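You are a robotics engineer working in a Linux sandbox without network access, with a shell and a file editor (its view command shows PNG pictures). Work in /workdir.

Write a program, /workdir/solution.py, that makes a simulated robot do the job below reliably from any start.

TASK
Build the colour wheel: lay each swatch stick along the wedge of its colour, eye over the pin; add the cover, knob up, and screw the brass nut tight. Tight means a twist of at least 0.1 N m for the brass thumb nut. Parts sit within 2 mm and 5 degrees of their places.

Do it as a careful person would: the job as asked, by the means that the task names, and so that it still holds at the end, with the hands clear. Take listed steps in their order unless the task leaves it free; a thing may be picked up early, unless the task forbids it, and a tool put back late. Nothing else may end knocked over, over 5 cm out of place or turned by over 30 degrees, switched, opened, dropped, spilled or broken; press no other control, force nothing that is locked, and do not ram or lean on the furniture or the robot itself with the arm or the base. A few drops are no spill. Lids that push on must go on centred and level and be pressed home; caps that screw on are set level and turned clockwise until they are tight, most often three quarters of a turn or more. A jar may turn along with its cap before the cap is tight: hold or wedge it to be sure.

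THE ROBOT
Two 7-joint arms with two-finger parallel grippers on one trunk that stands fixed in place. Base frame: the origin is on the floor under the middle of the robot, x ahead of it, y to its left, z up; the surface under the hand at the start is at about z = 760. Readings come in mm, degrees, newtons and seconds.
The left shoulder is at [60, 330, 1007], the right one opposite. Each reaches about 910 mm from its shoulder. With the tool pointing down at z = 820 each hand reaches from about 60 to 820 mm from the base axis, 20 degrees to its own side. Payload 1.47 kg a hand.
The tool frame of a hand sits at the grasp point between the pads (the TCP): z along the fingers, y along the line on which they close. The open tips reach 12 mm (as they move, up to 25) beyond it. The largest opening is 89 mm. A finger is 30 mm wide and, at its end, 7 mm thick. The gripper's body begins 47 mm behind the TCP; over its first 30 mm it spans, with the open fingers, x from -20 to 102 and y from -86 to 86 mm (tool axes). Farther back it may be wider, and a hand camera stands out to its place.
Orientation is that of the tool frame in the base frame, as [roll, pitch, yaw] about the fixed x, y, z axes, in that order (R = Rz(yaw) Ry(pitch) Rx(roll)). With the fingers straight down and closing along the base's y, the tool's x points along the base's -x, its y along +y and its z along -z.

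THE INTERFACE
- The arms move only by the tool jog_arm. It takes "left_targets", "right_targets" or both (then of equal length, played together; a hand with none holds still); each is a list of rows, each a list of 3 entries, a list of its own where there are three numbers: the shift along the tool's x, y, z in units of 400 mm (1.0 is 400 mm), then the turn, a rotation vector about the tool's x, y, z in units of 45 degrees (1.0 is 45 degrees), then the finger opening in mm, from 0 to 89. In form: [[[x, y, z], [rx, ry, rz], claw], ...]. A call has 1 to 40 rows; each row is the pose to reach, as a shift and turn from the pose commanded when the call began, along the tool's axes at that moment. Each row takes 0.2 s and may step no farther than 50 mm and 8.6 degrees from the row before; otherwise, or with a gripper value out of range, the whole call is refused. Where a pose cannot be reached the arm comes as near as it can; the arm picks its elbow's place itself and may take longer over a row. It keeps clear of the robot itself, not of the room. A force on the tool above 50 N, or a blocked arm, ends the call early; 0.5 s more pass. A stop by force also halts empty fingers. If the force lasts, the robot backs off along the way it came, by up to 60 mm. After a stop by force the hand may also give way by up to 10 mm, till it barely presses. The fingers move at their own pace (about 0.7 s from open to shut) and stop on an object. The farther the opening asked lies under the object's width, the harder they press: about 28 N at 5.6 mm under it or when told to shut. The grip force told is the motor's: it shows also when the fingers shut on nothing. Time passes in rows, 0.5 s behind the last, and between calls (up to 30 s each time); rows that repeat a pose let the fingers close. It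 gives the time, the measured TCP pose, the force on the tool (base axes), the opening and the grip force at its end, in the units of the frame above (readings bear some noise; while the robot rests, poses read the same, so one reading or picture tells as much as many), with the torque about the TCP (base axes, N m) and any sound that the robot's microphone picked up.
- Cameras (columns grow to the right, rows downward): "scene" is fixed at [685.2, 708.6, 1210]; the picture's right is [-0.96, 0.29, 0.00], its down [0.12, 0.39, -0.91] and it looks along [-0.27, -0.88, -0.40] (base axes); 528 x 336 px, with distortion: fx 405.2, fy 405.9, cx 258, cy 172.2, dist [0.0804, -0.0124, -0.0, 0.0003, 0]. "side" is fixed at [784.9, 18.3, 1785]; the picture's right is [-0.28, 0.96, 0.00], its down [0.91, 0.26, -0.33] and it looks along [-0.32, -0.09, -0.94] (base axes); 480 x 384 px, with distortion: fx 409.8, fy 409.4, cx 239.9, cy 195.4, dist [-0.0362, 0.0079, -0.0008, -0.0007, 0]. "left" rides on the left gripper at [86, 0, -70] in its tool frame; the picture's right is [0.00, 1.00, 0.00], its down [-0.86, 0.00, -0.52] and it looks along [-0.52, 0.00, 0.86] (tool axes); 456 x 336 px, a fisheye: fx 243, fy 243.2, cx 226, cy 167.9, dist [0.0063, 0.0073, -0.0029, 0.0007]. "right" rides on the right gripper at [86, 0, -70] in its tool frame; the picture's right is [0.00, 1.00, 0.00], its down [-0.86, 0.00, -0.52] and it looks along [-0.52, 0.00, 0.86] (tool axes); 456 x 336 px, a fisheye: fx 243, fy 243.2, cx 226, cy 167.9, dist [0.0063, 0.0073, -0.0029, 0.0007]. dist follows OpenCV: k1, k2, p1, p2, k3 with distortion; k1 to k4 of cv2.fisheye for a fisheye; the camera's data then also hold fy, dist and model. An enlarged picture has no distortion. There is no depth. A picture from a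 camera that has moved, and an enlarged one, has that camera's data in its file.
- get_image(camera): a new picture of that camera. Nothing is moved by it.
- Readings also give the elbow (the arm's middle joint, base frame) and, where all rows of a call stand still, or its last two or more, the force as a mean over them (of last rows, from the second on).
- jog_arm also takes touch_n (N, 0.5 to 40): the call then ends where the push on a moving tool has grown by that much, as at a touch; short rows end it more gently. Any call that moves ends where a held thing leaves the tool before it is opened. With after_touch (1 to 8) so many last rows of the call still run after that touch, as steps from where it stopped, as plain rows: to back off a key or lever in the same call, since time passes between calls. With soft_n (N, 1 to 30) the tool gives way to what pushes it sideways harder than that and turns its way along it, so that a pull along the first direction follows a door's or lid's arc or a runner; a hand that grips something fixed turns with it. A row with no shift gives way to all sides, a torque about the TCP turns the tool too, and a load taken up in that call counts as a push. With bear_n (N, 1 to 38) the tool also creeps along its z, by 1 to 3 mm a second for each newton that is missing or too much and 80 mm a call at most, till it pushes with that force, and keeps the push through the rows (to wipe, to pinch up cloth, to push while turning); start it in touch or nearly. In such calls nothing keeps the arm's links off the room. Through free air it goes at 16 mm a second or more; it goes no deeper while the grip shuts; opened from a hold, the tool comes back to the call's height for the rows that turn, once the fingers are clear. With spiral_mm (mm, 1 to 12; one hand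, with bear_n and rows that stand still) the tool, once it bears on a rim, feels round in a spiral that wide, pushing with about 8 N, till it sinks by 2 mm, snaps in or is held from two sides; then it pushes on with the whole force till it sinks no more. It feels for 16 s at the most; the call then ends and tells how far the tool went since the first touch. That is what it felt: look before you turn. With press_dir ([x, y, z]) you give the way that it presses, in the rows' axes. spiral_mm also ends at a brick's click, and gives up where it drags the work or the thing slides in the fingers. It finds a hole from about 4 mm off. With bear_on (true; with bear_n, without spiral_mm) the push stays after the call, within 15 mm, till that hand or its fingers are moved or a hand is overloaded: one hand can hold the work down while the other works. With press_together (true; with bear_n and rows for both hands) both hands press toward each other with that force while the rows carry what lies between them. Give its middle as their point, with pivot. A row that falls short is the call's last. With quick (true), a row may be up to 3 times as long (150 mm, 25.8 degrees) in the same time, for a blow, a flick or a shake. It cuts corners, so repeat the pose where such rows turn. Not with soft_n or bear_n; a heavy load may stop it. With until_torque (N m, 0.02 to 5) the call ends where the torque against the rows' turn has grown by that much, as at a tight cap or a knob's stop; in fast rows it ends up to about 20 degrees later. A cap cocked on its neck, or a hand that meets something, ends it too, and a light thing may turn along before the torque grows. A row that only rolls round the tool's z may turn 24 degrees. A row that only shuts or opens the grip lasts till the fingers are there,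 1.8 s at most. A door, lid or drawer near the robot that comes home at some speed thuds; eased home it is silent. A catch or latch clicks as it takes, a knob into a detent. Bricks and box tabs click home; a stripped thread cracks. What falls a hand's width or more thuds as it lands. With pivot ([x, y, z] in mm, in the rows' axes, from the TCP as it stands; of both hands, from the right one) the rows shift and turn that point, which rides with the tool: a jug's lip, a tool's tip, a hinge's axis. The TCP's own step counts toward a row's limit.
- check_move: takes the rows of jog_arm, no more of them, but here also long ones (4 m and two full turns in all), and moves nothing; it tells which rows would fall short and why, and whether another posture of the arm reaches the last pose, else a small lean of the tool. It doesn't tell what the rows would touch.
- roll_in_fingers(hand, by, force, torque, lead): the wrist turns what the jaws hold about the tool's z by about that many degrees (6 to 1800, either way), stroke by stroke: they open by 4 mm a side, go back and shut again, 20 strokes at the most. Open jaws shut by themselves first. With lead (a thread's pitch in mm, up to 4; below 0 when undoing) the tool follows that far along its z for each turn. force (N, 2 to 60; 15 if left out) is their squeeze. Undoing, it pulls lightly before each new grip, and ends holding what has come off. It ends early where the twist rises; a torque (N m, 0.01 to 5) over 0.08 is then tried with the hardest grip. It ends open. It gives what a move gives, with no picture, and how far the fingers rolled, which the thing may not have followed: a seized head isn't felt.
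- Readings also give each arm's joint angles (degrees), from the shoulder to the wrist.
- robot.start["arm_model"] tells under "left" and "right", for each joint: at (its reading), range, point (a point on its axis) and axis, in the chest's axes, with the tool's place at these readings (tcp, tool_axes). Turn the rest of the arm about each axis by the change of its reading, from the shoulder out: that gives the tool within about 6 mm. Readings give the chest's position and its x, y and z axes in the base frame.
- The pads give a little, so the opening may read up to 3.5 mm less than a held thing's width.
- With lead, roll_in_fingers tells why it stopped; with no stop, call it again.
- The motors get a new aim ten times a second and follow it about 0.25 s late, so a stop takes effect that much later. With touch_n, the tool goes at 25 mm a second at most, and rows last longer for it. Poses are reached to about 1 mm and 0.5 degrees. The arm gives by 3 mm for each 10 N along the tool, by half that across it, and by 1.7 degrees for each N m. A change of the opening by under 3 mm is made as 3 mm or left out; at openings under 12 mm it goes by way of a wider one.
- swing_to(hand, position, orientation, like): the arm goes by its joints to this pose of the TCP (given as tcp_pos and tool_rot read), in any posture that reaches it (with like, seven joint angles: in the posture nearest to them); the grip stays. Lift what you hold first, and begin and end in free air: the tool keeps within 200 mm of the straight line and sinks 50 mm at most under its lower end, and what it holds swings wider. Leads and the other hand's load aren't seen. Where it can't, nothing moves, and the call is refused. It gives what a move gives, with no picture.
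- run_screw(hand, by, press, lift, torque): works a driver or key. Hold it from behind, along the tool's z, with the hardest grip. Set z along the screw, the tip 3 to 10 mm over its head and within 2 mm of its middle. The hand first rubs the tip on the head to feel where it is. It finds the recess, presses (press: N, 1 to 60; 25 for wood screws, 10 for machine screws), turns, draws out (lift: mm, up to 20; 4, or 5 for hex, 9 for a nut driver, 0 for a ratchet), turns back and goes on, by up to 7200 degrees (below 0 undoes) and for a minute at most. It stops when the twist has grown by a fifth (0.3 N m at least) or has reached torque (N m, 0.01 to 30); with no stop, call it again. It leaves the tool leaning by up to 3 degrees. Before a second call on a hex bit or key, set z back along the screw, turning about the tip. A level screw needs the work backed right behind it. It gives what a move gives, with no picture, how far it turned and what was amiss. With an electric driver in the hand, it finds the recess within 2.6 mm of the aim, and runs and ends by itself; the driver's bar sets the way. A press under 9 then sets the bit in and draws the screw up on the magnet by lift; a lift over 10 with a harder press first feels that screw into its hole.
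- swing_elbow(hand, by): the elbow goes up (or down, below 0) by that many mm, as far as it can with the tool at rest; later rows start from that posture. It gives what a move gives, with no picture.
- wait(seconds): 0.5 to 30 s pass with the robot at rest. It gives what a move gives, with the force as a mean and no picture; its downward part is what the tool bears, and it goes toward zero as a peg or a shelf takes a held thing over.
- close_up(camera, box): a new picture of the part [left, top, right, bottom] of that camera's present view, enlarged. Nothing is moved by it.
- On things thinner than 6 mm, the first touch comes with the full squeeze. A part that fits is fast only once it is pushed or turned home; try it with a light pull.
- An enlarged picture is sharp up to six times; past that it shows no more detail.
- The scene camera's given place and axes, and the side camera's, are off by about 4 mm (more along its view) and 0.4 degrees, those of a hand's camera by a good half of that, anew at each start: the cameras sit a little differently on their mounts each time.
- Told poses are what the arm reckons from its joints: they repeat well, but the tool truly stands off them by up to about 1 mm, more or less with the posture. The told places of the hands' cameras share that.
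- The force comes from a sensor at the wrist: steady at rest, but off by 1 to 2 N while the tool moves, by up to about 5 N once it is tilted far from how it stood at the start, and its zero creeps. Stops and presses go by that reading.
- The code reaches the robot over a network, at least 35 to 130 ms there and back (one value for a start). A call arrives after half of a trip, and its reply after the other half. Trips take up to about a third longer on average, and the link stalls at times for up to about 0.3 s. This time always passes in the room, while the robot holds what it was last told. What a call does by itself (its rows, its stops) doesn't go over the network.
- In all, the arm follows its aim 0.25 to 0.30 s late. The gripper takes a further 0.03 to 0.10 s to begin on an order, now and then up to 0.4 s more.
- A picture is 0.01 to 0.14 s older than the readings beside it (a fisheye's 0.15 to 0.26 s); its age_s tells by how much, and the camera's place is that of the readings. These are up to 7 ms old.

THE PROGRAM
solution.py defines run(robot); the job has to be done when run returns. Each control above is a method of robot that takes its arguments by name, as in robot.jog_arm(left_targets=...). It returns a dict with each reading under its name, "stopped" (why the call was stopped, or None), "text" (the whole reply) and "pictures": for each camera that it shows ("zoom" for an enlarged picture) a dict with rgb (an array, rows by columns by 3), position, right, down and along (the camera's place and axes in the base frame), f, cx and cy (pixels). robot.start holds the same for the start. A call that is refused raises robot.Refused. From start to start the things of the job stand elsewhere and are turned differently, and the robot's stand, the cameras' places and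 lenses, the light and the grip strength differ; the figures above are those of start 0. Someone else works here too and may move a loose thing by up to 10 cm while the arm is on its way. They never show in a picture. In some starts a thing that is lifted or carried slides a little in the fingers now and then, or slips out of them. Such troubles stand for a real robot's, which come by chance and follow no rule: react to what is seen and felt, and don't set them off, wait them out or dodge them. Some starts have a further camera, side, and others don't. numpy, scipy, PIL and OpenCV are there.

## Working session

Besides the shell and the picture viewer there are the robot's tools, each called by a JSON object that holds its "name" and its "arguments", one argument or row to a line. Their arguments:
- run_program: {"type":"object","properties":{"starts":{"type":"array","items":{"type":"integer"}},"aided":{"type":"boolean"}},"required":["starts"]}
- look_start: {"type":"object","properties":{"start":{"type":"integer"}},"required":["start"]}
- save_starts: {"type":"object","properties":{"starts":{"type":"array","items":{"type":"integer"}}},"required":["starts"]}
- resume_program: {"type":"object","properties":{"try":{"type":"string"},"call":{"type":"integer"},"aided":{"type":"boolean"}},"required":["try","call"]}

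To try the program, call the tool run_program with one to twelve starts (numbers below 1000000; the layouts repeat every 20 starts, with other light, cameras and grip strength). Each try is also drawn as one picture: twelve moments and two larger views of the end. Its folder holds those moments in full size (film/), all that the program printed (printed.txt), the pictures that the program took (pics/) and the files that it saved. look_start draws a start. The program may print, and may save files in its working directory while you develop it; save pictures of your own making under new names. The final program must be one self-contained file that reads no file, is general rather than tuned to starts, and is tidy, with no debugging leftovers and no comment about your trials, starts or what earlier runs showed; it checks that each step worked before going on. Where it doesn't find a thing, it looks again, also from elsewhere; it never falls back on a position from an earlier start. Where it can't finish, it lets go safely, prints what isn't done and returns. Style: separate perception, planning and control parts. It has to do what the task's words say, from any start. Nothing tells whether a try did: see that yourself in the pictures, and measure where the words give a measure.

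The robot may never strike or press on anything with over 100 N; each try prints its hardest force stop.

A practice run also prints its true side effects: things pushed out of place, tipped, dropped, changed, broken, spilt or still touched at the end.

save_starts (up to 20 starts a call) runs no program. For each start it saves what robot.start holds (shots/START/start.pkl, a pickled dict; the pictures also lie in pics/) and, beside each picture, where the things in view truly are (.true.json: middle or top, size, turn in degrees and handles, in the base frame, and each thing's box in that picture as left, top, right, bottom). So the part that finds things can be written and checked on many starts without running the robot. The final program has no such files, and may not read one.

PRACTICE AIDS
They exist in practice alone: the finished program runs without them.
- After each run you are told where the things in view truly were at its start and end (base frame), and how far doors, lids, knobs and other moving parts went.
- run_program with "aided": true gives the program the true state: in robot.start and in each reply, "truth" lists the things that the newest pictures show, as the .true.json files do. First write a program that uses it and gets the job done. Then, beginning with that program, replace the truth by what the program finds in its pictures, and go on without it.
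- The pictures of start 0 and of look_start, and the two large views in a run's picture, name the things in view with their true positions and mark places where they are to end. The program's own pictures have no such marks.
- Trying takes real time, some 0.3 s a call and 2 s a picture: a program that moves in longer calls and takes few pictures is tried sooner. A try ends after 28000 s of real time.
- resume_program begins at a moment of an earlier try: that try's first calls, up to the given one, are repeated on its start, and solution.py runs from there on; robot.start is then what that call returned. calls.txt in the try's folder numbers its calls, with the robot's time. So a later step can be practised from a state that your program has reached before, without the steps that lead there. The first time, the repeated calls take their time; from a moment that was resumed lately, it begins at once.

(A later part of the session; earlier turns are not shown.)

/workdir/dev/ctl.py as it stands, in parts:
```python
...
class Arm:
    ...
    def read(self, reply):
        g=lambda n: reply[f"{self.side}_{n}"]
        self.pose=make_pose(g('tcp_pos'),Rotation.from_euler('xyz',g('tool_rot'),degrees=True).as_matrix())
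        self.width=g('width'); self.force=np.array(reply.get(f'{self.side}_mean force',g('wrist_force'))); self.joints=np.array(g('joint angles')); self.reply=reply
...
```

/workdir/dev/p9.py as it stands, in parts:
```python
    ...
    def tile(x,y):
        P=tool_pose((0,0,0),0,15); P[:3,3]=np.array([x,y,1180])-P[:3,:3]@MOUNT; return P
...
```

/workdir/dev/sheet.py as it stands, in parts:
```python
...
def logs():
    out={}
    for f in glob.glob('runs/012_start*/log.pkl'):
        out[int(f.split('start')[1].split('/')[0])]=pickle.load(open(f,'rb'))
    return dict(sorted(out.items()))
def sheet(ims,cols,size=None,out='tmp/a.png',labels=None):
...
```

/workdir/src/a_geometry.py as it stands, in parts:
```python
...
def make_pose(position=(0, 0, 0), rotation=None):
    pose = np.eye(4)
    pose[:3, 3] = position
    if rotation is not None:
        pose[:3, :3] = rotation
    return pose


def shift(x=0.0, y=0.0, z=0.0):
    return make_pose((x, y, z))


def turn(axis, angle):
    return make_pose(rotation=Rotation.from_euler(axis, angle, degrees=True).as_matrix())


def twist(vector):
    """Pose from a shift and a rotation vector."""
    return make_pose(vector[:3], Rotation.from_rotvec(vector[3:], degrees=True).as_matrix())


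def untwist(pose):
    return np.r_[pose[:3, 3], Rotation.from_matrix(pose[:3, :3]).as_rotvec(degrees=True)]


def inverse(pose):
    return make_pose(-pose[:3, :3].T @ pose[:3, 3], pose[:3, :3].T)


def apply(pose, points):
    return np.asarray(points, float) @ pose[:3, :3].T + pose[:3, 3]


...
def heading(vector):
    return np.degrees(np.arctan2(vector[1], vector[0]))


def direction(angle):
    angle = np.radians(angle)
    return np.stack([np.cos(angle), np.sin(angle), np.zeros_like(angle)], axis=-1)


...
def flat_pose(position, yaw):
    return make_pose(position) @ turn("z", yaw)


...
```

View /workdir/tmp/a.png

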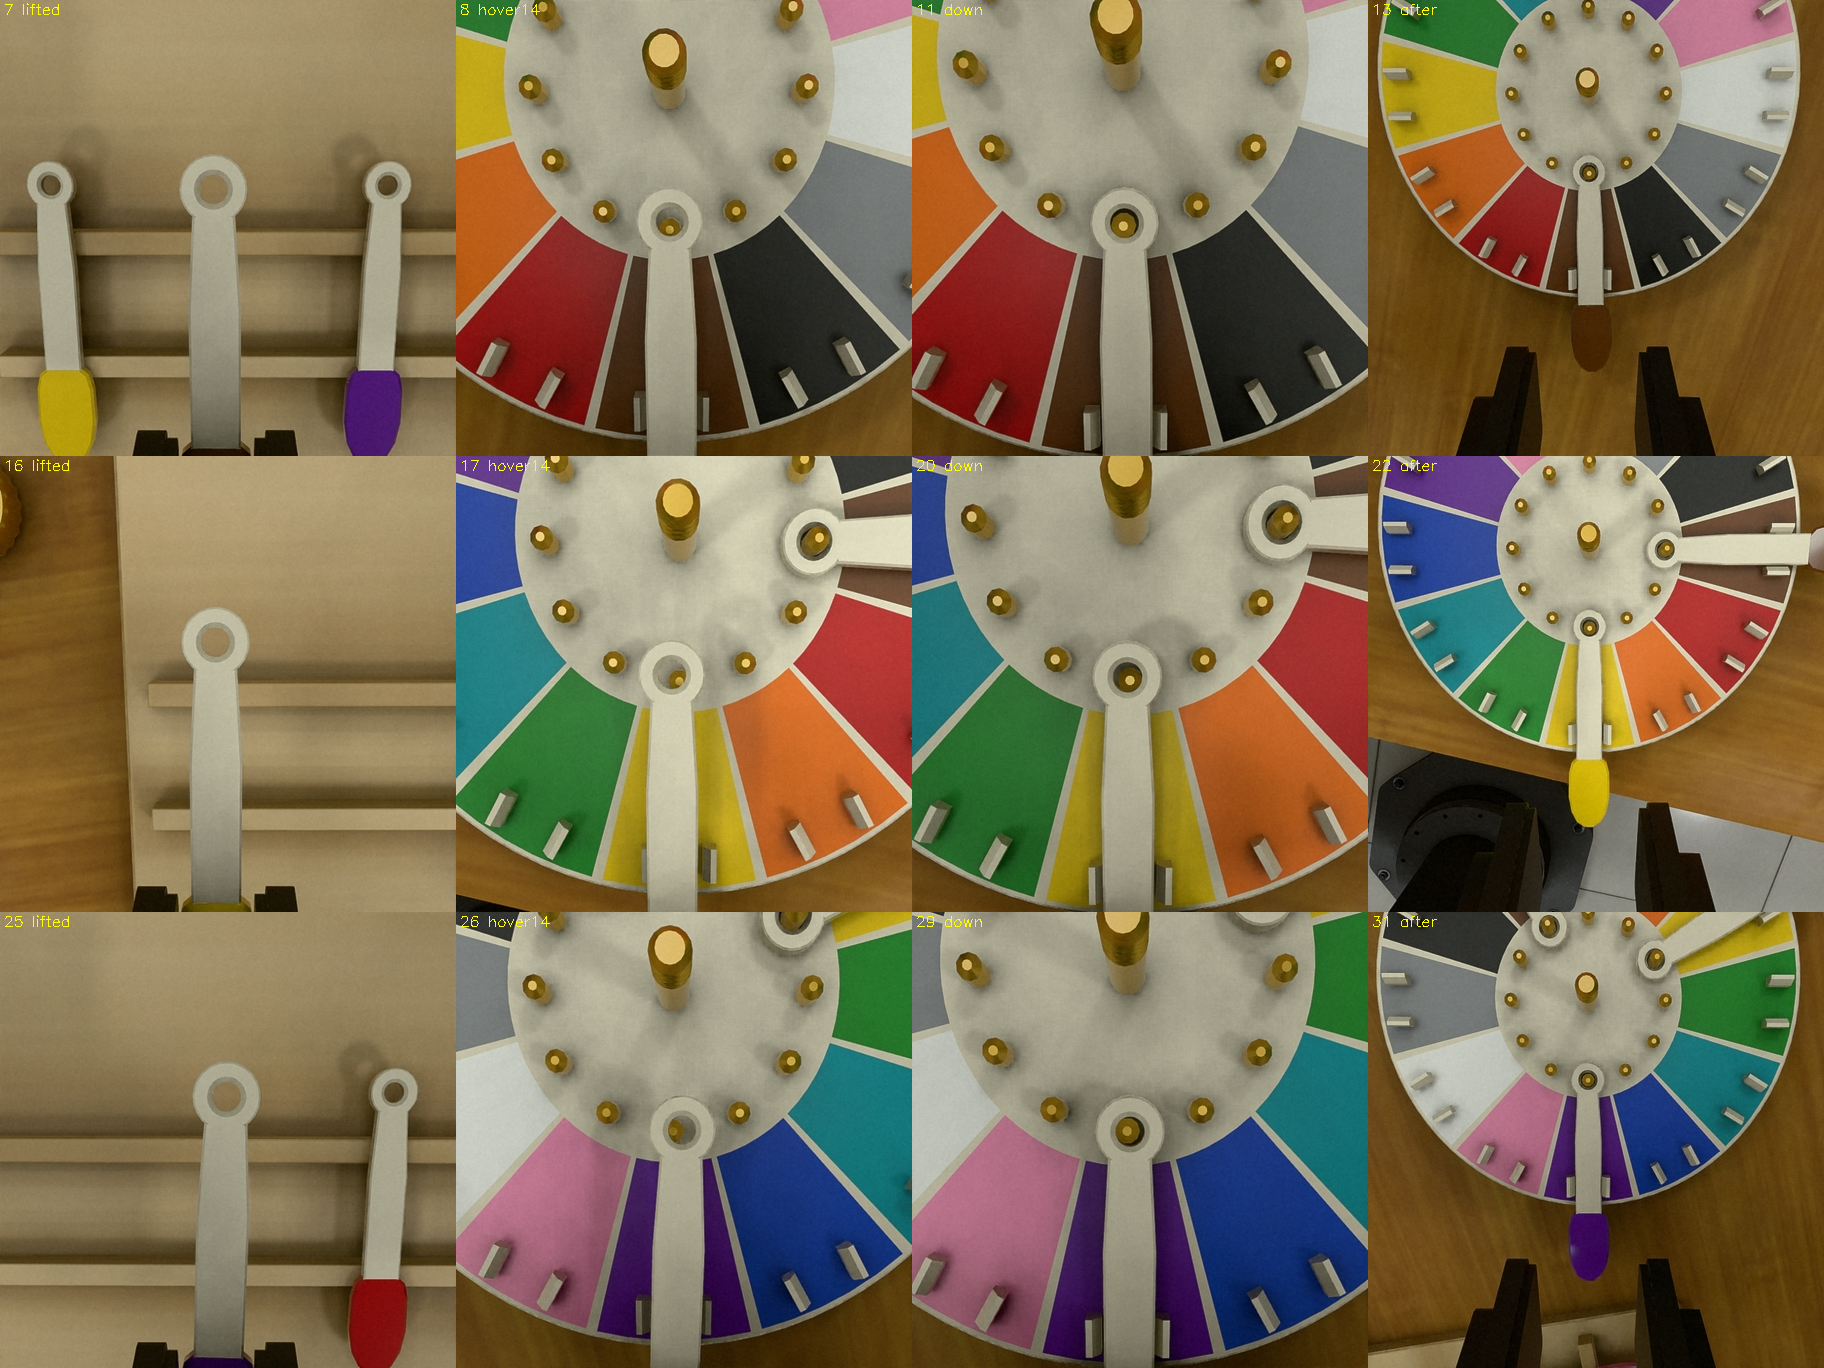

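```bash
cd /workdir; python - <<'E'
import sys; sys.path.insert(0,'dev')
from sheet import *
LL=logs(); ims=[];lab=[]
for s in (1,2,9):
    for e in LL[s]:
        if e['tag']=='fingers':
            im=e['pic']['rgb'].astype(float); im=255*(im/255)**0.45; ims.append(im); lab.append(s)
sheet(ims,3,600,labels=lab)
E
```

```text
(no output)
```

View /workdir/tmp/a.png

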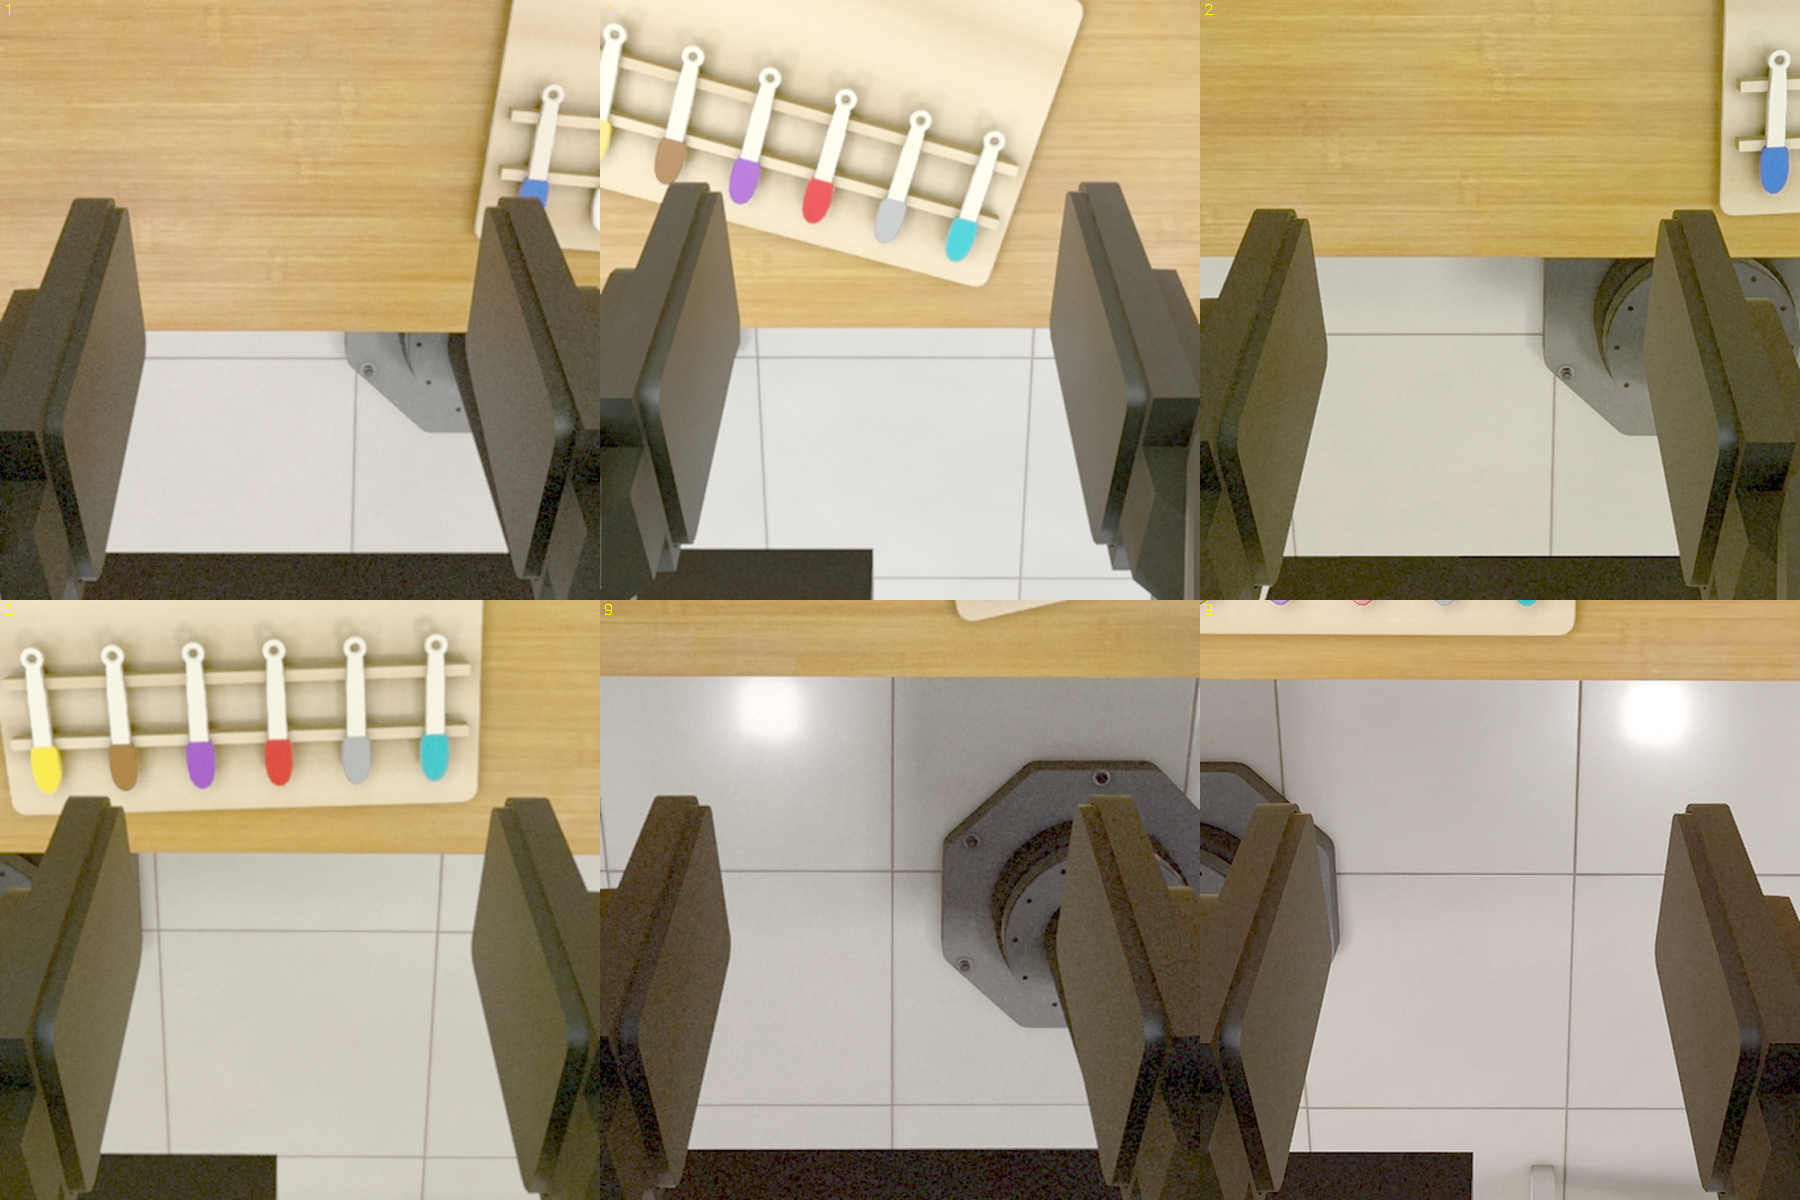

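```bash
cd /workdir; cat > src/b_models.py <<'E'


# ======================================================================================
# Models of the hand and the parts
# ======================================================================================

TABLE_Z = 760.0
SHOULDERS = {"left": np.array([60.0, 330.0, 1007.0]), "right": np.array([60.0, -330.0, 1007.0])}
CAMERA_MOUNT = shift(86, 0, -70) @ turn("y", -31.13) @ turn("z", 90)

# Wedge colours, clockwise as seen from above.
COLOURS = {
    "red": (200, 25, 35), "orange": (245, 120, 35), "yellow": (245, 215, 35),
    "green": (45, 145, 55), "teal": (20, 160, 165), "blue": (35, 75, 200),
    "purple": (110, 45, 175), "pink": (240, 140, 185), "white": (240, 243, 243),
    "grey": (135, 140, 145), "black": (30, 32, 33), "brown": (110, 60, 30),
}
IVORY = np.array([230.0, 228.0, 205.0])
WEDGE_ANGLE = {name: -30.0 * index for index, name in enumerate(COLOURS)}

# The wheel's frame lies on top of its plate, x along the red wedge.
PLATE_HEIGHT = 20.0
WHEEL_RADIUS = 67.5
PIN_CIRCLE = 24.0
POST_HEIGHT = 33.0

# A stick's frame lies in the middle of its eye, x toward its head.
STICK_THICKNESS = 4.0
STICK_LENGTH = 71.3
SHAFT_SIDE = [(5.5, 3.58), (20.0, 4.5), (44.5, 4.5)]
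HEAD_SIDE = [(47.0, 6.5), (51.0, 7.25), (59.5, 7.25), (65.0, 6.3), (69.5, 4.0), (71.3, 1.0)]

# The frames of the cover and the nut lie in the middle of their undersides.
COVER_RADIUS, COVER_DISC, COVER_HEIGHT, KNOB_RADIUS = 32.0, 7.0, 19.0, 14.0
NUT_RADIUS, NUT_HEIGHT = 13.0, 13.0


def fingertip_reach(opening):
    """How far the fingertips lie beyond the TCP."""
    return np.interp(opening, [0, 15, 26, 40, 60, 89], [24.5, 25.3, 25.3, 24.3, 21.2, 12.4])


def seat_of(wheel, colour):
    """Pose of a stick that lies in its place."""
    return wheel @ turn("z", WEDGE_ANGLE[colour]) @ shift(PIN_CIRCLE, 0, STICK_THICKNESS / 2)


@dataclass
class Edges:
    """Points on a part's visible edges, in its own frame.

    An edge runs along its tangent. Its step is the direction in which the colour changes
    from its right side to its left side, as seen; it is zero where that is not known.
    """
    points: np.ndarray
    tangents: np.ndarray
    steps: np.ndarray

    @staticmethod
    def join(pieces):
        return Edges(*(np.vstack([getattr(piece, name) for piece in pieces])
                       for name in ("points", "tangents", "steps")))

    def only(self, keep):
        return Edges(self.points[keep], self.tangents[keep], self.steps[keep])

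    def placed(self, pose):
        return Edges(apply(pose, self.points), self.tangents @ pose[:3, :3].T, self.steps)


def unit(vectors):
    vectors = np.asarray(vectors, float)
    return vectors / np.maximum(np.linalg.norm(vectors, axis=-1, keepdims=True), 1e-9)


def line_edge(corners, spacing, step=(0, 0, 0)):
    corners = np.asarray(corners, float)
    points, tangents = [], []
    for start, end in zip(corners, corners[1:]):
        count = max(1, int(round(np.linalg.norm(end - start) / spacing)))
        points += [start + (end - start) * (k + 0.5) / count for k in range(count)]
        tangents += [unit(end - start)] * count
    return Edges(np.array(points), np.array(tangents), np.tile(unit(step), (len(points), 1)))


def arc_edge(radius, height, count, step=(0, 0, 0), span=(0, 360)):
    """An anticlockwise arc; seen from above, its left side is the inside."""
    angles = span[0] + (span[1] - span[0]) * (np.arange(count) + 0.5) / count
    return Edges(radius * direction(angles) + [0, 0, height], direction(angles + 90),
                 np.tile(unit(step), (count, 1)))


def hidden_by_cylinder(points, eye, radius, low, high):
    """Which points an upright cylinder round the origin hides from the eye."""
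    hidden = np.zeros(len(points), bool)
    for height in np.linspace(low, high, 7):
        share = (height - points[:, 2]) / (eye[2] - points[:, 2])
        crossing = points + share[:, None] * (eye - points)
        hidden |= (share > 1e-6) & (np.hypot(crossing[:, 0], crossing[:, 1]) < radius)
    return hidden


def cylinder_outline(eye, radius, low, high, count, step=(0, 0, 0)):
    """Silhouette of an upright cylinder: far top rim, near bottom rim and both flanks."""
    top, bottom = arc_edge(radius, high, count, step), arc_edge(radius, low, count, step)
    near = top.points[:, :2] @ eye[:2] > radius ** 2
    pieces = [top.only(~near), bottom.only(near)]
    distance = np.hypot(eye[0], eye[1])
    if (distance - radius) * (high - low) > 2.5 * (eye[2] - high):
        spread = np.degrees(np.arccos(radius / distance))
        for sign in (1, -1):
            foot = radius * direction(heading(eye) + sign * spread)
            ends = [foot + [0, 0, low], foot + [0, 0, high]][::sign]
            pieces.append(line_edge(ends, 2.0, step))
    return Edges.join(pieces)


def finger_edges(opening):
    """Silhouette of both fingers in the tool frame."""
    tip, inner, dark = fingertip_reach(opening), opening / 2, np.array([-1.0, -1.0, -1.0])
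    pieces = []
    for sign in (1, -1):
        outline = [
            [(15.0, inner + FINGER[0], tip - 14), (15.0, inner + FINGER[0], tip - 2)],
            [(15.0, inner + 6.2, tip + FINGER[1]), (15.0, inner + 3.0, tip + FINGER[1])],
            [(11.0, inner + FINGER[2], tip - FINGER[3]), (-10.0, inner + FINGER[2], tip - FINGER[3])],
            [(-FINGER[4], inner + FINGER[2], tip - 6), (-FINGER[4], inner + FINGER[2], tip - 32)]]
        pieces += [line_edge(np.array(ends) * [1, sign, 1], 0.7, sign * dark) for ends in outline]
    return Edges.join(pieces)


FINGER = [7.0, 0.0, 0.0, 1.2, 14.0]


def build_wheel_edges():
    pieces = []
    for name, colour in COLOURS.items():
        step = np.array(colour) - IVORY
        if np.linalg.norm(step) < 60:
            continue
        sides = [[radius * direction(angle) for radius in radii]
                 for angle, radii in ((-13.97, (33.0, 64.0)), (13.97, (64.0, 33.0)))]
        wedge = [line_edge(side, 3.0, step) for side in sides]
        for span in ((-13, -8), (8, 13)):
            wedge += [arc_edge(66.2, 0, 2, step, span), arc_edge(30.0, 0, 1, -step, np.add(span, np.sign(span)))]
        pieces.append(Edges.join(wedge).placed(turn("z", WEDGE_ANGLE[name])))
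    return Edges.join(pieces)


WHEEL_EDGES = build_wheel_edges()


def wheel_edges(eye):
    return WHEEL_EDGES


def build_stick_outline():
    pieces = [arc_edge(5.5, 0, 20, span=(50, 310))]
    for side in (SHAFT_SIDE, HEAD_SIDE):
        corners = np.c_[np.array(side), np.zeros(len(side))]
        pieces += [line_edge(corners[::-1], 2.0), line_edge(corners * [1, -1, 1], 2.0)]
    return Edges.join(pieces)


STICK_OUTLINE = build_stick_outline()
STICK_FACE = Edges.join([arc_edge(3.0, 2.0, 14, (-1, -1, -1)),
                         line_edge([(45.5, -4, 2), (45.5, 4, 2)], 1.3)])


def stick_edges(eye):
    outward = np.cross(STICK_OUTLINE.tangents, [0, 0, 1])
    near = np.sum(outward * (eye - STICK_OUTLINE.points), axis=1) > 0
    points = STICK_OUTLINE.points + np.where(near, -1.6, 1.6)[:, None] * [0, 0, 1]
    return Edges.join([Edges(points, STICK_OUTLINE.tangents, STICK_OUTLINE.steps), STICK_FACE])


def cover_edges(eye):
    rim = cylinder_outline(eye, COVER_RADIUS, 0.6, COVER_DISC - 0.6, 72)
    rim = rim.only(~hidden_by_cylinder(rim.points, eye, KNOB_RADIUS + 0.5, COVER_DISC, COVER_HEIGHT))
    return Edges.join([rim, arc_edge(3.3, COVER_HEIGHT, 24, (-1, -1, -1))])


def nut_edges(eye):
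    body = cylinder_outline(eye, NUT_RADIUS - 0.3, 1.0, NUT_HEIGHT - 1.0, 36)
    return Edges.join([body, arc_edge(12.0, NUT_HEIGHT, 36), arc_edge(3.8, NUT_HEIGHT, 24, (-1, -1, -1))])
E
cat > src/c_perception.py <<'E'


# ======================================================================================
# Perception
# ======================================================================================

class View:
    """An undistorted picture of a hand camera, placed by the tool's pose and the mount."""

    def __init__(self, picture, tool, mount, opening):
        self.image = picture["rgb"].astype(np.float32)
        self.focal = picture["f"]
        self.centre = np.array([picture["cx"], picture["cy"]])
        self.tool, self.opening = tool, opening
        self.pose = tool @ mount

    @property
    def eye(self):
        return self.pose[:3, 3]

    def project(self, points):
        local = apply(inverse(self.pose), points)
        return self.centre + self.focal * local[..., :2] / np.maximum(local[..., 2:], 1e-3)

    def rays(self, pixels):
        flat = (np.asarray(pixels, float) - self.centre) / self.focal
        return np.concatenate([flat, np.ones_like(flat[..., :1])], axis=-1) @ self.pose[:3, :3].T

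    def on_level(self, pixels, height):
        rays = self.rays(pixels)
        return self.eye + rays * (height - self.eye[2]) / rays[..., 2:]

    def scale(self, points):
        """Pixels per mm at these points."""
        return self.focal / np.maximum((points - self.eye) @ self.pose[:3, 2], 1.0)

    def sample(self, pixels):
        grid = np.asarray(pixels, np.float32)
        flat = grid.reshape(len(grid), -1, 2)
        values = cv2.remap(self.image, flat, None, cv2.INTER_LINEAR, borderMode=cv2.BORDER_REPLICATE)
        return values.reshape(*grid.shape[:-1], 3)

    def frames(self, points):
        pixels = self.project(points)
        size = np.array(self.image.shape[1::-1])
        return np.all((pixels > 3) & (pixels < size - 4), axis=-1)

    def shows(self, points):
        """Which points lie in the picture and are not hidden by the hand."""
        local = apply(inverse(self.tool), points)
        toward = apply(inverse(self.tool), self.eye) - local
        toward[np.abs(toward) < 1e-9] = 1e-9
        tip, inner = fingertip_reach(self.opening), self.opening / 2
        boxes = [((-40, -90, -90), (25, 90, -45))]
        for sign in (1, -1):
            boxes += [((-16, sign * (inner + 0.3), -60), (16, sign * (inner + 8.5), tip + 1)),
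                      ((-16, sign * (inner + 4), -60), (16, sign * (inner + 24), tip - 17))]
        clear = self.frames(points)
        for corner, opposite in boxes:
            first, second = (corner - local) / toward, (opposite - local) / toward
            enter = np.maximum(np.minimum(first, second).max(axis=-1), 0)
            clear &= enter >= np.minimum(np.maximum(first, second).min(axis=-1), 1)
        return clear


@dataclass
class Fit:
    pose: np.ndarray
    support: float
    error: float
    count: int


def match_edges(view, edges, reach):
    """Looks across each edge for the colour step that belongs to it.

    Gives the plane through the camera in which each found edge lies, and its strength.
    """
    pixels = view.project(edges.points)
    along = unit(view.project(edges.points + 0.1 * edges.tangents) - pixels)
    across = np.c_[along[:, 1], -along[:, 0]]
    scale = np.median(view.scale(edges.points))
    span = max(reach * scale, 1.5)
    pitch = max(0.5, span / 24)
    offsets = pitch * np.arange(-np.ceil(span / pitch) - 6, np.ceil(span / pitch) + 7)
    sideways = np.linspace(-1, 1, 5) * max(1.0, 0.5 * scale)
    grid = (pixels[:, None, None] + offsets[None, :, None, None] * across[:, None, None]
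            + sideways[None, None, :, None] * along[:, None, None])
    profile = view.sample(grid).mean(axis=2)
    slope = ndimage.gaussian_filter1d(profile, 1.8, axis=1, order=1) / 0.5
    known = np.any(edges.steps != 0, axis=1)[:, None]
    response = np.where(known, np.einsum("nsc,nc->ns", slope, edges.steps), np.linalg.norm(slope, axis=2))
    peak = (response >= np.roll(response, 1, 1)) & (response > np.roll(response, -1, 1))
    merit = np.sqrt(np.clip(response, 0, 40)) * np.exp(-0.7 * (offsets / span) ** 2)
    merit = np.where(peak & (np.abs(offsets) <= span), merit, 0)
    rows, best = np.arange(len(pixels)), np.clip(merit.argmax(axis=1), 1, len(offsets) - 2)
    before, top, after = (response[rows, best + k] for k in (-1, 0, 1))
    fraction = np.clip(0.5 * (before - after) / np.minimum(before - 2 * top + after, -1e-6), -1, 1)
    found = pixels + (offsets[best] + pitch * fraction)[:, None] * across
    planes = unit(np.cross(view.rays(found), view.rays(found + along)))
    return planes, np.where(merit[rows, best] > 0, top, 0)


def fit_part(model, views, guess, freedom, reaches=(4, 2, 1, 0.6), masked=True):
    """Refines a part's pose on its edges; freedom is how far each of the six axes may be off."""
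    pose, stiffness = guess.copy(), np.diag(1.0 / np.square(freedom))
    for reach in reaches:
        points, planes, eyes, strengths, grains = [], [], [], [], []
        for view in views:
            edges = model(apply(inverse(pose), view.eye))
            world = apply(pose, edges.points)
            edges = edges.only(view.shows(world) if masked else view.frames(world))
            if len(edges.points) < 8:
                continue
            found, strength = match_edges(view, edges.placed(pose), reach)
            points.append(edges.points)
            planes.append(found)
            strengths.append(strength)
            eyes.append(found @ view.eye)
            grains.append(np.maximum(0.25, 0.8 / view.scale(apply(pose, edges.points))))
        if not points:
            return Fit(guess, 0.0, np.inf, 0)
        points, planes = np.vstack(points), np.vstack(planes)
        eyes, strengths, grains = map(np.concatenate, (eyes, strengths, grains))
        trust = np.clip((strengths - 1.5) / 5.0, 0, 1)
        for width in np.geomspace(reach, reach / 5, 5):
            misses = np.sum(planes * apply(pose, points), axis=1) - eyes
            normals = planes @ pose[:3, :3]
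            slopes = np.c_[normals, np.radians(np.cross(points, normals))]
            weights = trust / (1 + (misses / np.maximum(width, grains)) ** 2) ** 2 / (2 * grains) ** 2
            normal = slopes.T @ (weights[:, None] * slopes) + stiffness
            pull = slopes.T @ (weights * misses) + stiffness @ untwist(inverse(guess) @ pose)
            pose = pose @ twist(-np.linalg.solve(normal, pull))
    misses = np.sum(planes * apply(pose, points), axis=1) - eyes
    hits = trust * np.exp(-0.5 * (misses / grains) ** 2)
    return Fit(pose, hits.mean(), np.sqrt(np.sum(hits * misses ** 2) / max(hits.sum(), 1e-6)), len(hits))
E
cat > dev/lib.py <<'E'
import sys,glob,pickle
sys.path.insert(0,'dev')
exec(''.join(open(f).read() for f in sorted(glob.glob('src/[a-c]_*.py'))))
from sheet import *
np.set_printoptions(precision=2,suppress=True,linewidth=170)
def draw(view,items,k=2,crop=None):
    im=cv2.resize(np.clip(view.image,0,255).astype(np.uint8),None,fx=k,fy=k,interpolation=cv2.INTER_CUBIC)
    for model,pose,*c in items:
        e=model(apply(inverse(pose),view.eye)); w=apply(pose,e.points)
        for p,s in zip(view.project(w),view.shows(w)):
            q=((p+0.5)*k-0.5)*16
            if abs(q).max()<1e6: cv2.circle(im,(int(q[0]),int(q[1])),20,(c[0] if c else (0,255,0)) if s else (255,0,255),-1,cv2.LINE_AA,4)
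    if crop is not None:
        c=(view.project(np.array(crop[0],float))*k).astype(int); h=int(crop[1]*view.scale(np.array(crop[0],float))*k)
        im=cv2.getRectSubPix(im,(2*h,2*h),(float(c[0]),float(c[1])))
    return im
def tr(T,name):
    t=T[name]; return t
def true_wheel(T):
    t=T['colour wheel base']; return flat_pose((t['centre'][0],t['centre'][1],780),t['yaw']+90)
def true_stick(T,c):
    t=T[c+' swatch stick']; return flat_pose(t['centre'],t['yaw'])@shift(-33)
E
cat > dev/t2.py <<'E'
exec(open('dev/lib.py').read())
LL=logs(); print(CAMERA_MOUNT)
F=[(s,e) for s,L in LL.items() for e in L if e['tag']=='fingers']
def cal(e,rot=0.01):
    v=View(e['pic'],np.eye(4),CAMERA_MOUNT,e['width']); E=finger_edges(e['width'])
    return v,fit_part(lambda eye:E,[v],np.eye(4),[3,3,3,rot,rot,rot],reaches=(6,3,1.5,1,0.6),masked=False)
ims=[]
for s,e in F:
    v,f=cal(e); print(s,e['side'],untwist(f.pose),round(f.support,2),round(f.error,3))
    E=finger_edges(e['width']); ims.append(draw(v,[(lambda eye:E,f.pose)]))
sheet(ims[:2],2,900)
E
python dev/t2.py
```

```text
[[  0.    -0.86  -0.52  86.  ]
 [  1.     0.     0.     0.  ]
 [  0.    -0.52   0.86 -70.  ]
 [  0.     0.     0.     1.  ]]
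1 left [ 0.25  0.86 -0.85 -0.    0.    0.  ] 0.61 0.056
1 right [-0.18 -0.86  3.6   0.   -0.   -0.  ] 0.8 0.091
2 left [-2.26 -2.36 -0.11 -0.   -0.    0.  ] 0.66 0.056
2 right [ 2.69  0.93 -3.66 -0.   -0.    0.  ] 0.69 0.092
3 left [-0.51 -0.06 -0.66  0.   -0.   -0.  ] 0.58 0.116
3 right [-1.42  0.14  0.85 -0.    0.    0.  ] 0.71 0.122
4 left [-0.56 -1.36  0.93 -0.   -0.    0.  ] 0.6 0.103
4 right [ 1.04  0.6  -0.32 -0.   -0.    0.  ] 0.7 0.11
5 left [-2.04  0.2  -1.17 -0.   -0.    0.  ] 0.56 0.081
5 right [-7.87 -1.58  6.05 -0.    0.    0.  ] 0.49 0.115
8 left [ 0.36 -1.43  1.93 -0.   -0.    0.  ] 0.58 0.117
8 right [-2.05 -1.11  1.9   0.   -0.   -0.  ] 0.7 0.107
9 left [ 2.03 -0.99 -2.65  0.   -0.    0.  ] 0.52 0.095
9 right [ 0.59 -1.07 -2.23 -0.   -0.    0.  ] 0.75 0.051
10 left [ 1.8  -2.11 -1.07  0.   -0.   -0.  ] 0.59 0.105
10 right [-0.46  0.25 -1.43 -0.   -0.    0.  ] 0.73 0.082
13 left [-0.87  0.22  3.55 -0.   -0.    0.  ] 0.6 0.086
13 right [ 3.31  0.73 -4.49 -0.   -0.    0.  ] 0.68 0.056
15 left [-0.02 -0.91 -1.33 -0.   -0.    0.  ] 0.78 0.061
15 right [ 1.19 -0.33  3.68  0.   -0.   -0.  ] 0.79 0.074
18 left [ 2.28 -0.83 -3.29  0.   -0.   -0.  ] 0.52 0.113
18 right [-1.26  1.57 -0.28  0.   -0.   -0.  ] 0.79 0.074
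19 left [ 1.54 -0.94 -2.89 -0.   -0.    0.  ] 0.62 0.056
19 right [-0.2  -1.42  0.51  0.   -0.   -0.  ] 0.72 0.074
```

View /workdir/tmp/a.png

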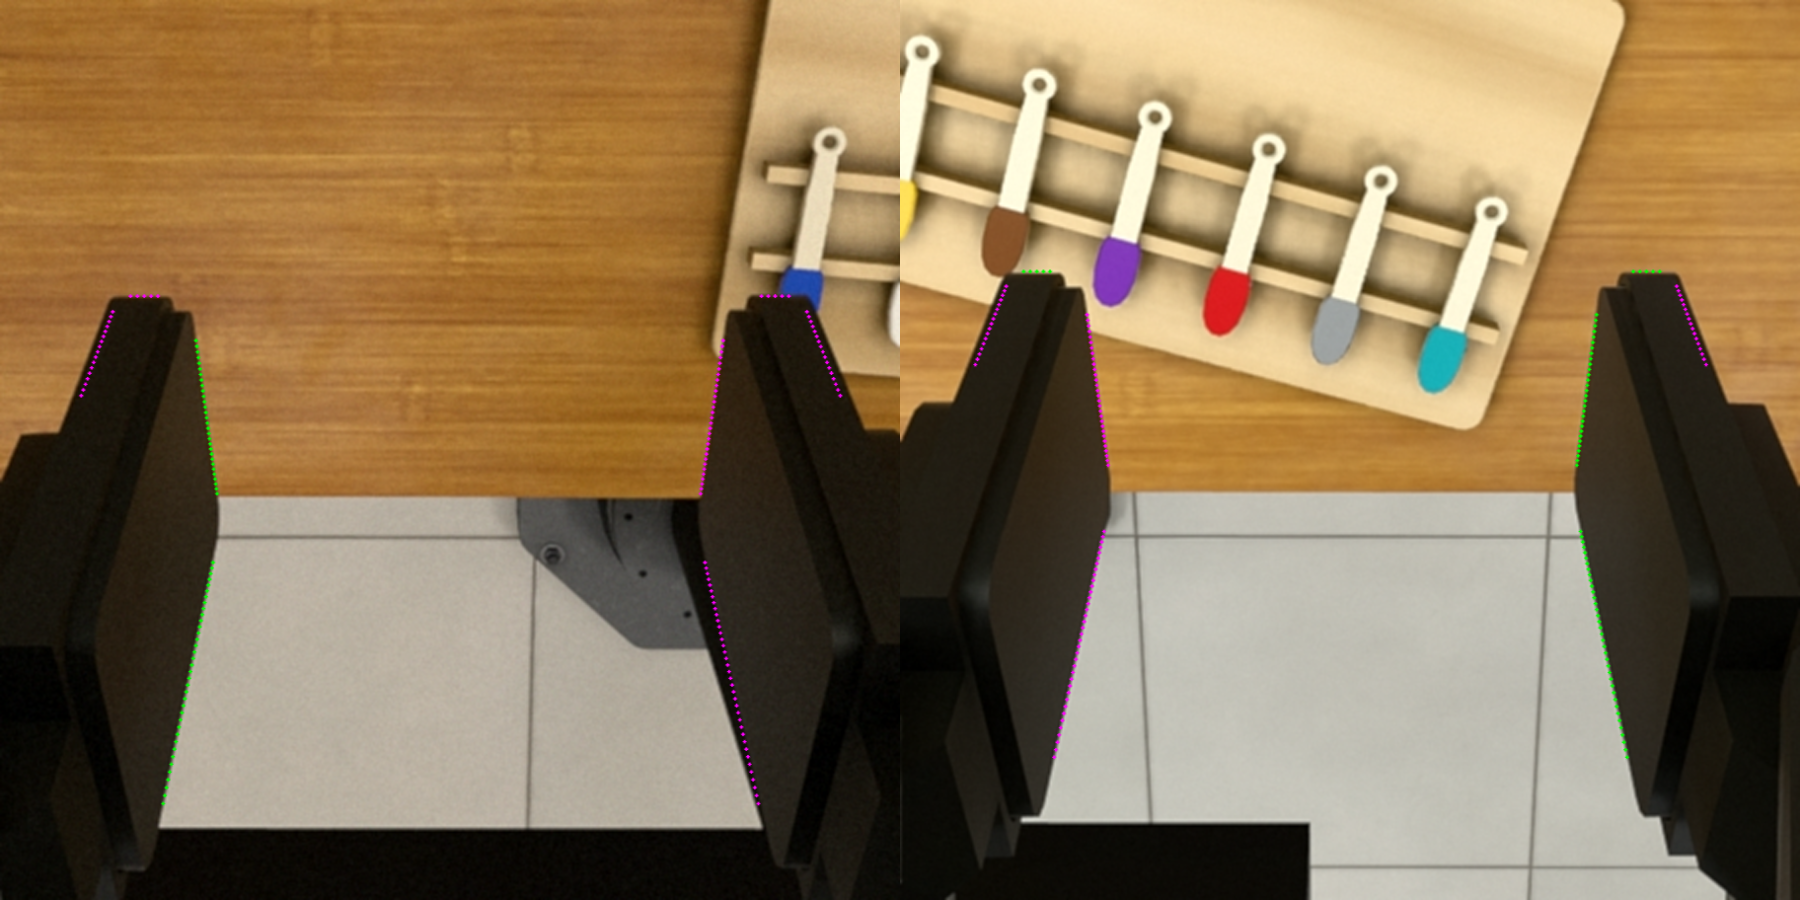

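```bash
cd /workdir; cat > dev/t3.py <<'E'
exec(open('dev/lib.py').read())
LL=logs()
def campose(p):
    R=np.array([p['right'],p['down'],p['along']]).T; u,_,v=np.linalg.svd(R); return make_pose(p['position'],u@v)
res={}; ims=[]
for s,L in LL.items():
    T=L[-1]['T']
    for side in('left','right'):
        es=[e for e in L if e['tag']=='calib' and e['side']==side]; obs=[]
        for e in es:
            TT={t['name']:t for t in e['truth']}
            if 'colour wheel base' not in TT: continue
            v=View(e['pic'],e['pose'],CAMERA_MOUNT,e['width']); W=true_wheel(TT)
            f=fit_part(wheel_edges,[v],W,[5,5,0.01,0.01,0.01,3],reaches=(8,4))
            f=fit_part(wheel_edges,[v],f.pose,[5,5,5,1,1,3],reaches=(3,2,1,.6,.6))
            obs.append((e,inverse(v.pose)@f.pose,W,f))
            if s==1: ims.append(draw(v,[(wheel_edges,f.pose)]))
        if len(obs)<3 or min(o[3].support for o in obs)<0.5: print(s,side,'skip',[round(o[3].support,2) for o in obs]); continue
        out=[]
        for mode in (0,1):
            def r(x):
                M=CAMERA_MOUNT.copy(); M=shift(*x[:3])@M@twist(np.r_[0,0,0,x[3:6]]); W=obs[0][2]@twist(np.r_[x[6],x[7],0,0,0,x[8]])
                rr=[]
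                for e,C,_,f in obs:
                    tool=e['pose'] if mode==0 else campose(e['pic'])@inverse(CAMERA_MOUNT)
                    rr.append(untwist(inverse(W)@tool@M@C)*[1,1,1,2,2,2])
                return np.r_[np.concatenate(rr),x[3:6]*1.5]
            o=least_squares(r,np.zeros(9)); out.append(o)
        res[s,side]=(obs,out)
        print(s,side,'sup',np.array([o[3].support for o in obs]),'err',round(obs[0][3].error,3),'| tcp',out[0].x,round(np.sqrt(np.mean(out[0].fun**2)),2),'| cam',out[1].x[:3],out[1].x[6:8],round(np.sqrt(np.mean(out[1].fun**2)),2))
pickle.dump({k:(v[1][0].x,v[1][1].x,[(o[0]['pose'],campose(o[0]['pic']),o[1],o[2]) for o in v[0]]) for k,v in res.items()},open('tmp/wcal.pkl','wb'))
sheet(ims[:2],2,900)
E
python dev/t3.py
```

```text
1 left sup [0.97 0.97 0.97] err 0.091 | tcp [-0.94 -1.14  0.51 -0.09  0.08 -0.01  0.04 -1.09  0.25] 0.17 | cam [-0.63 -1.14  0.61] [-0.5  -0.67] 0.15
1 right sup [0.97 0.97 0.97] err 0.089 | tcp [ 0.13  0.61 -3.73 -0.18  0.11  0.03 -0.44 -0.62  0.49] 0.15 | cam [ 0.56  1.   -3.45] [ 0.54 -0.66] 0.17
2 left sup [0.99 0.99 0.99] err 0.053 | tcp [ 1.57  1.89  0.73 -0.03  0.01 -0.1  -0.55  0.06  0.02] 0.19 | cam [1.9  1.95 0.51] [-1.29  0.09] 0.19
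2 right sup [0.95 0.95 0.94] err 0.114 | tcp [-2.91 -0.75  3.94 -0.03 -0.04  0.01  0.29  0.78 -0.23] 0.08 | cam [-2.7  -0.65  4.03] [1.82 0.76] 0.1
3 left sup [0.99 1.   0.99] err 0.039 | tcp [ 0.23 -0.03  2.33 -0.01 -0.14 -0.11 -0.11 -0.96 -0.08] 0.17 | cam [ 0.61 -0.02  2.23] [-0.21 -0.77] 0.15
3 right sup [0.91 0.92 0.88] err 0.155 | tcp [ 2.04 -0.27 -0.43 -0.18  0.07  0.03  0.21 -0.43  0.03] 0.11 | cam [ 2.66 -0.02 -0.2 ] [ 1.09 -1.72] 0.16
4 left sup [0.94 0.97 0.92] err 0.131 | tcp [ 0.12  1.15 -1.17 -0.07 -0.04 -0.09  0.97  0.23 -0.2 ] 0.19 | cam [ 0.4   1.24 -1.46] [1.78 0.36] 0.2
4 right sup [0.9  0.91 0.91] err 0.152 | tcp [-1.06 -0.48  0.44 -0.13 -0.   -0.02  0.58 -0.14  0.26] 0.1 | cam [-0.7  -0.42  0.66] [-0.9  -0.41] 0.1
5 left sup [1. 1. 1.] err 0.033 | tcp [ 0.75 -0.24  2.68 -0.05 -0.04 -0.03  0.42  0.2  -0.27] 0.19 | cam [ 1.17 -0.21  2.43] [-0.15  0.95] 0.17
5 right sup [0.93 0.93 0.92] err 0.137 | tcp [ 0.75  3.18  1.38 -0.04  0.1   0.07 -0.5  -0.91 -0.33] 0.08 | cam [1.16 3.29 1.55] [ 0.15 -2.  ] 0.11
8 left sup [0.93 0.93 0.93] err 0.141 | tcp [-0.21  0.66 -1.82 -0.21  0.22 -0.01  0.13 -0.17  0.4 ] 0.28 | cam [ 0.1   0.82 -1.86] [ 0.57 -0.8 ] 0.29
8 right sup [0.97 0.97 0.97] err 0.087 | tcp [ 1.69  0.96 -2.1  -0.19  0.17  0.1   1.08  0.04  0.58] 0.13 | cam [ 2.24  1.05 -1.67] [0.15 0.69] 0.13
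9 left sup [0.98 0.98 0.98] err 0.077 | tcp [-2.64  0.9   2.78 -0.21  0.16  0.09 -0.47  0.08 -0.12] 0.19 | cam [-1.9   1.09  2.52] [0.33 0.3 ] 0.26
9 right sup [0.99 0.99 0.99] err 0.036 | tcp [-0.83  0.95  2.46 -0.12  0.1   0.02 -1.64  0.48 -0.28] 0.14 | cam [-0.17  1.37  2.92] [-3.01  0.62] 0.19
10 left sup [0.88 0.9  0.89] err 0.17 | tcp [-1.87  2.06  1.75 -0.06 -0.03 -0.03  0.82 -0.3  -0.13] 0.14 | cam [-1.38  1.96  1.61] [ 1.33 -1.09] 0.14
10 right sup [0.98 0.98 0.98] err 0.076 | tcp [ 0.11 -0.1   1.68  0.01 -0.08 -0.03  0.31 -0.5   0.01] 0.08 | cam [ 0.58 -0.04  1.94] [-0.37  0.19] 0.12
13 left sup [0.99 1.   0.99] err 0.04 | tcp [ 0.54 -0.05 -2.33 -0.29 -0.09 -0.05  0.43 -0.32 -0.09] 0.13 | cam [ 0.54 -0.01 -2.52] [0.02 0.58] 0.14
13 right sup [0.98 0.99 0.98] err 0.066 | tcp [-3.76 -0.62  4.51  0.01 -0.07 -0.04  0.46  0.38 -0.02] 0.08 | cam [-3.71 -0.69  4.86] [-0.01 -0.51] 0.11
15 left sup [0.98 0.98 0.98] err 0.077 | tcp [-0.19  0.53  2.49 -0.35  0.04 -0.01  1.49  1.03  0.45] 0.19 | cam [0.36 0.6  2.56] [1.28 0.5 ] 0.24
15 right sup [0.96 0.97 0.97] err 0.1 | tcp [-1.19  0.36 -2.7  -0.3   0.08  0.05  0.09  1.18  0.55] 0.14 | cam [-0.77  0.48 -2.67] [1.12 1.55] 0.14
18 left sup [0.97 0.98 0.97] err 0.08 | tcp [-2.42  0.47  5.02 -0.04  0.02 -0.09 -1.02 -1.01  0.12] 0.1 | cam [-2.28  0.57  4.82] [-0.85 -1.38] 0.09
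18 right sup [0.98 0.98 0.98] err 0.067 | tcp [ 1.04 -1.53  0.16  0.09  0.05  0.02 -0.43  0.08  0.08] 0.08 | cam [ 1.26 -1.7   0.26] [0.14 1.6 ] 0.13
19 left sup [0.94 0.95 0.95] err 0.126 | tcp [-1.59  0.9   3.31 -0.26  0.06  0.01  0.68  0.15 -0.19] 0.12 | cam [-1.31  0.81  3.02] [ 0.77 -0.2 ] 0.17
19 right sup [0.99 0.99 0.99] err 0.055 | tcp [-0.08  1.41  0.21 -0.28  0.13  0.07 -0.23  0.09 -0.15] 0.18 | cam [0.22 1.45 0.64] [-1.01  0.74] 0.16
```

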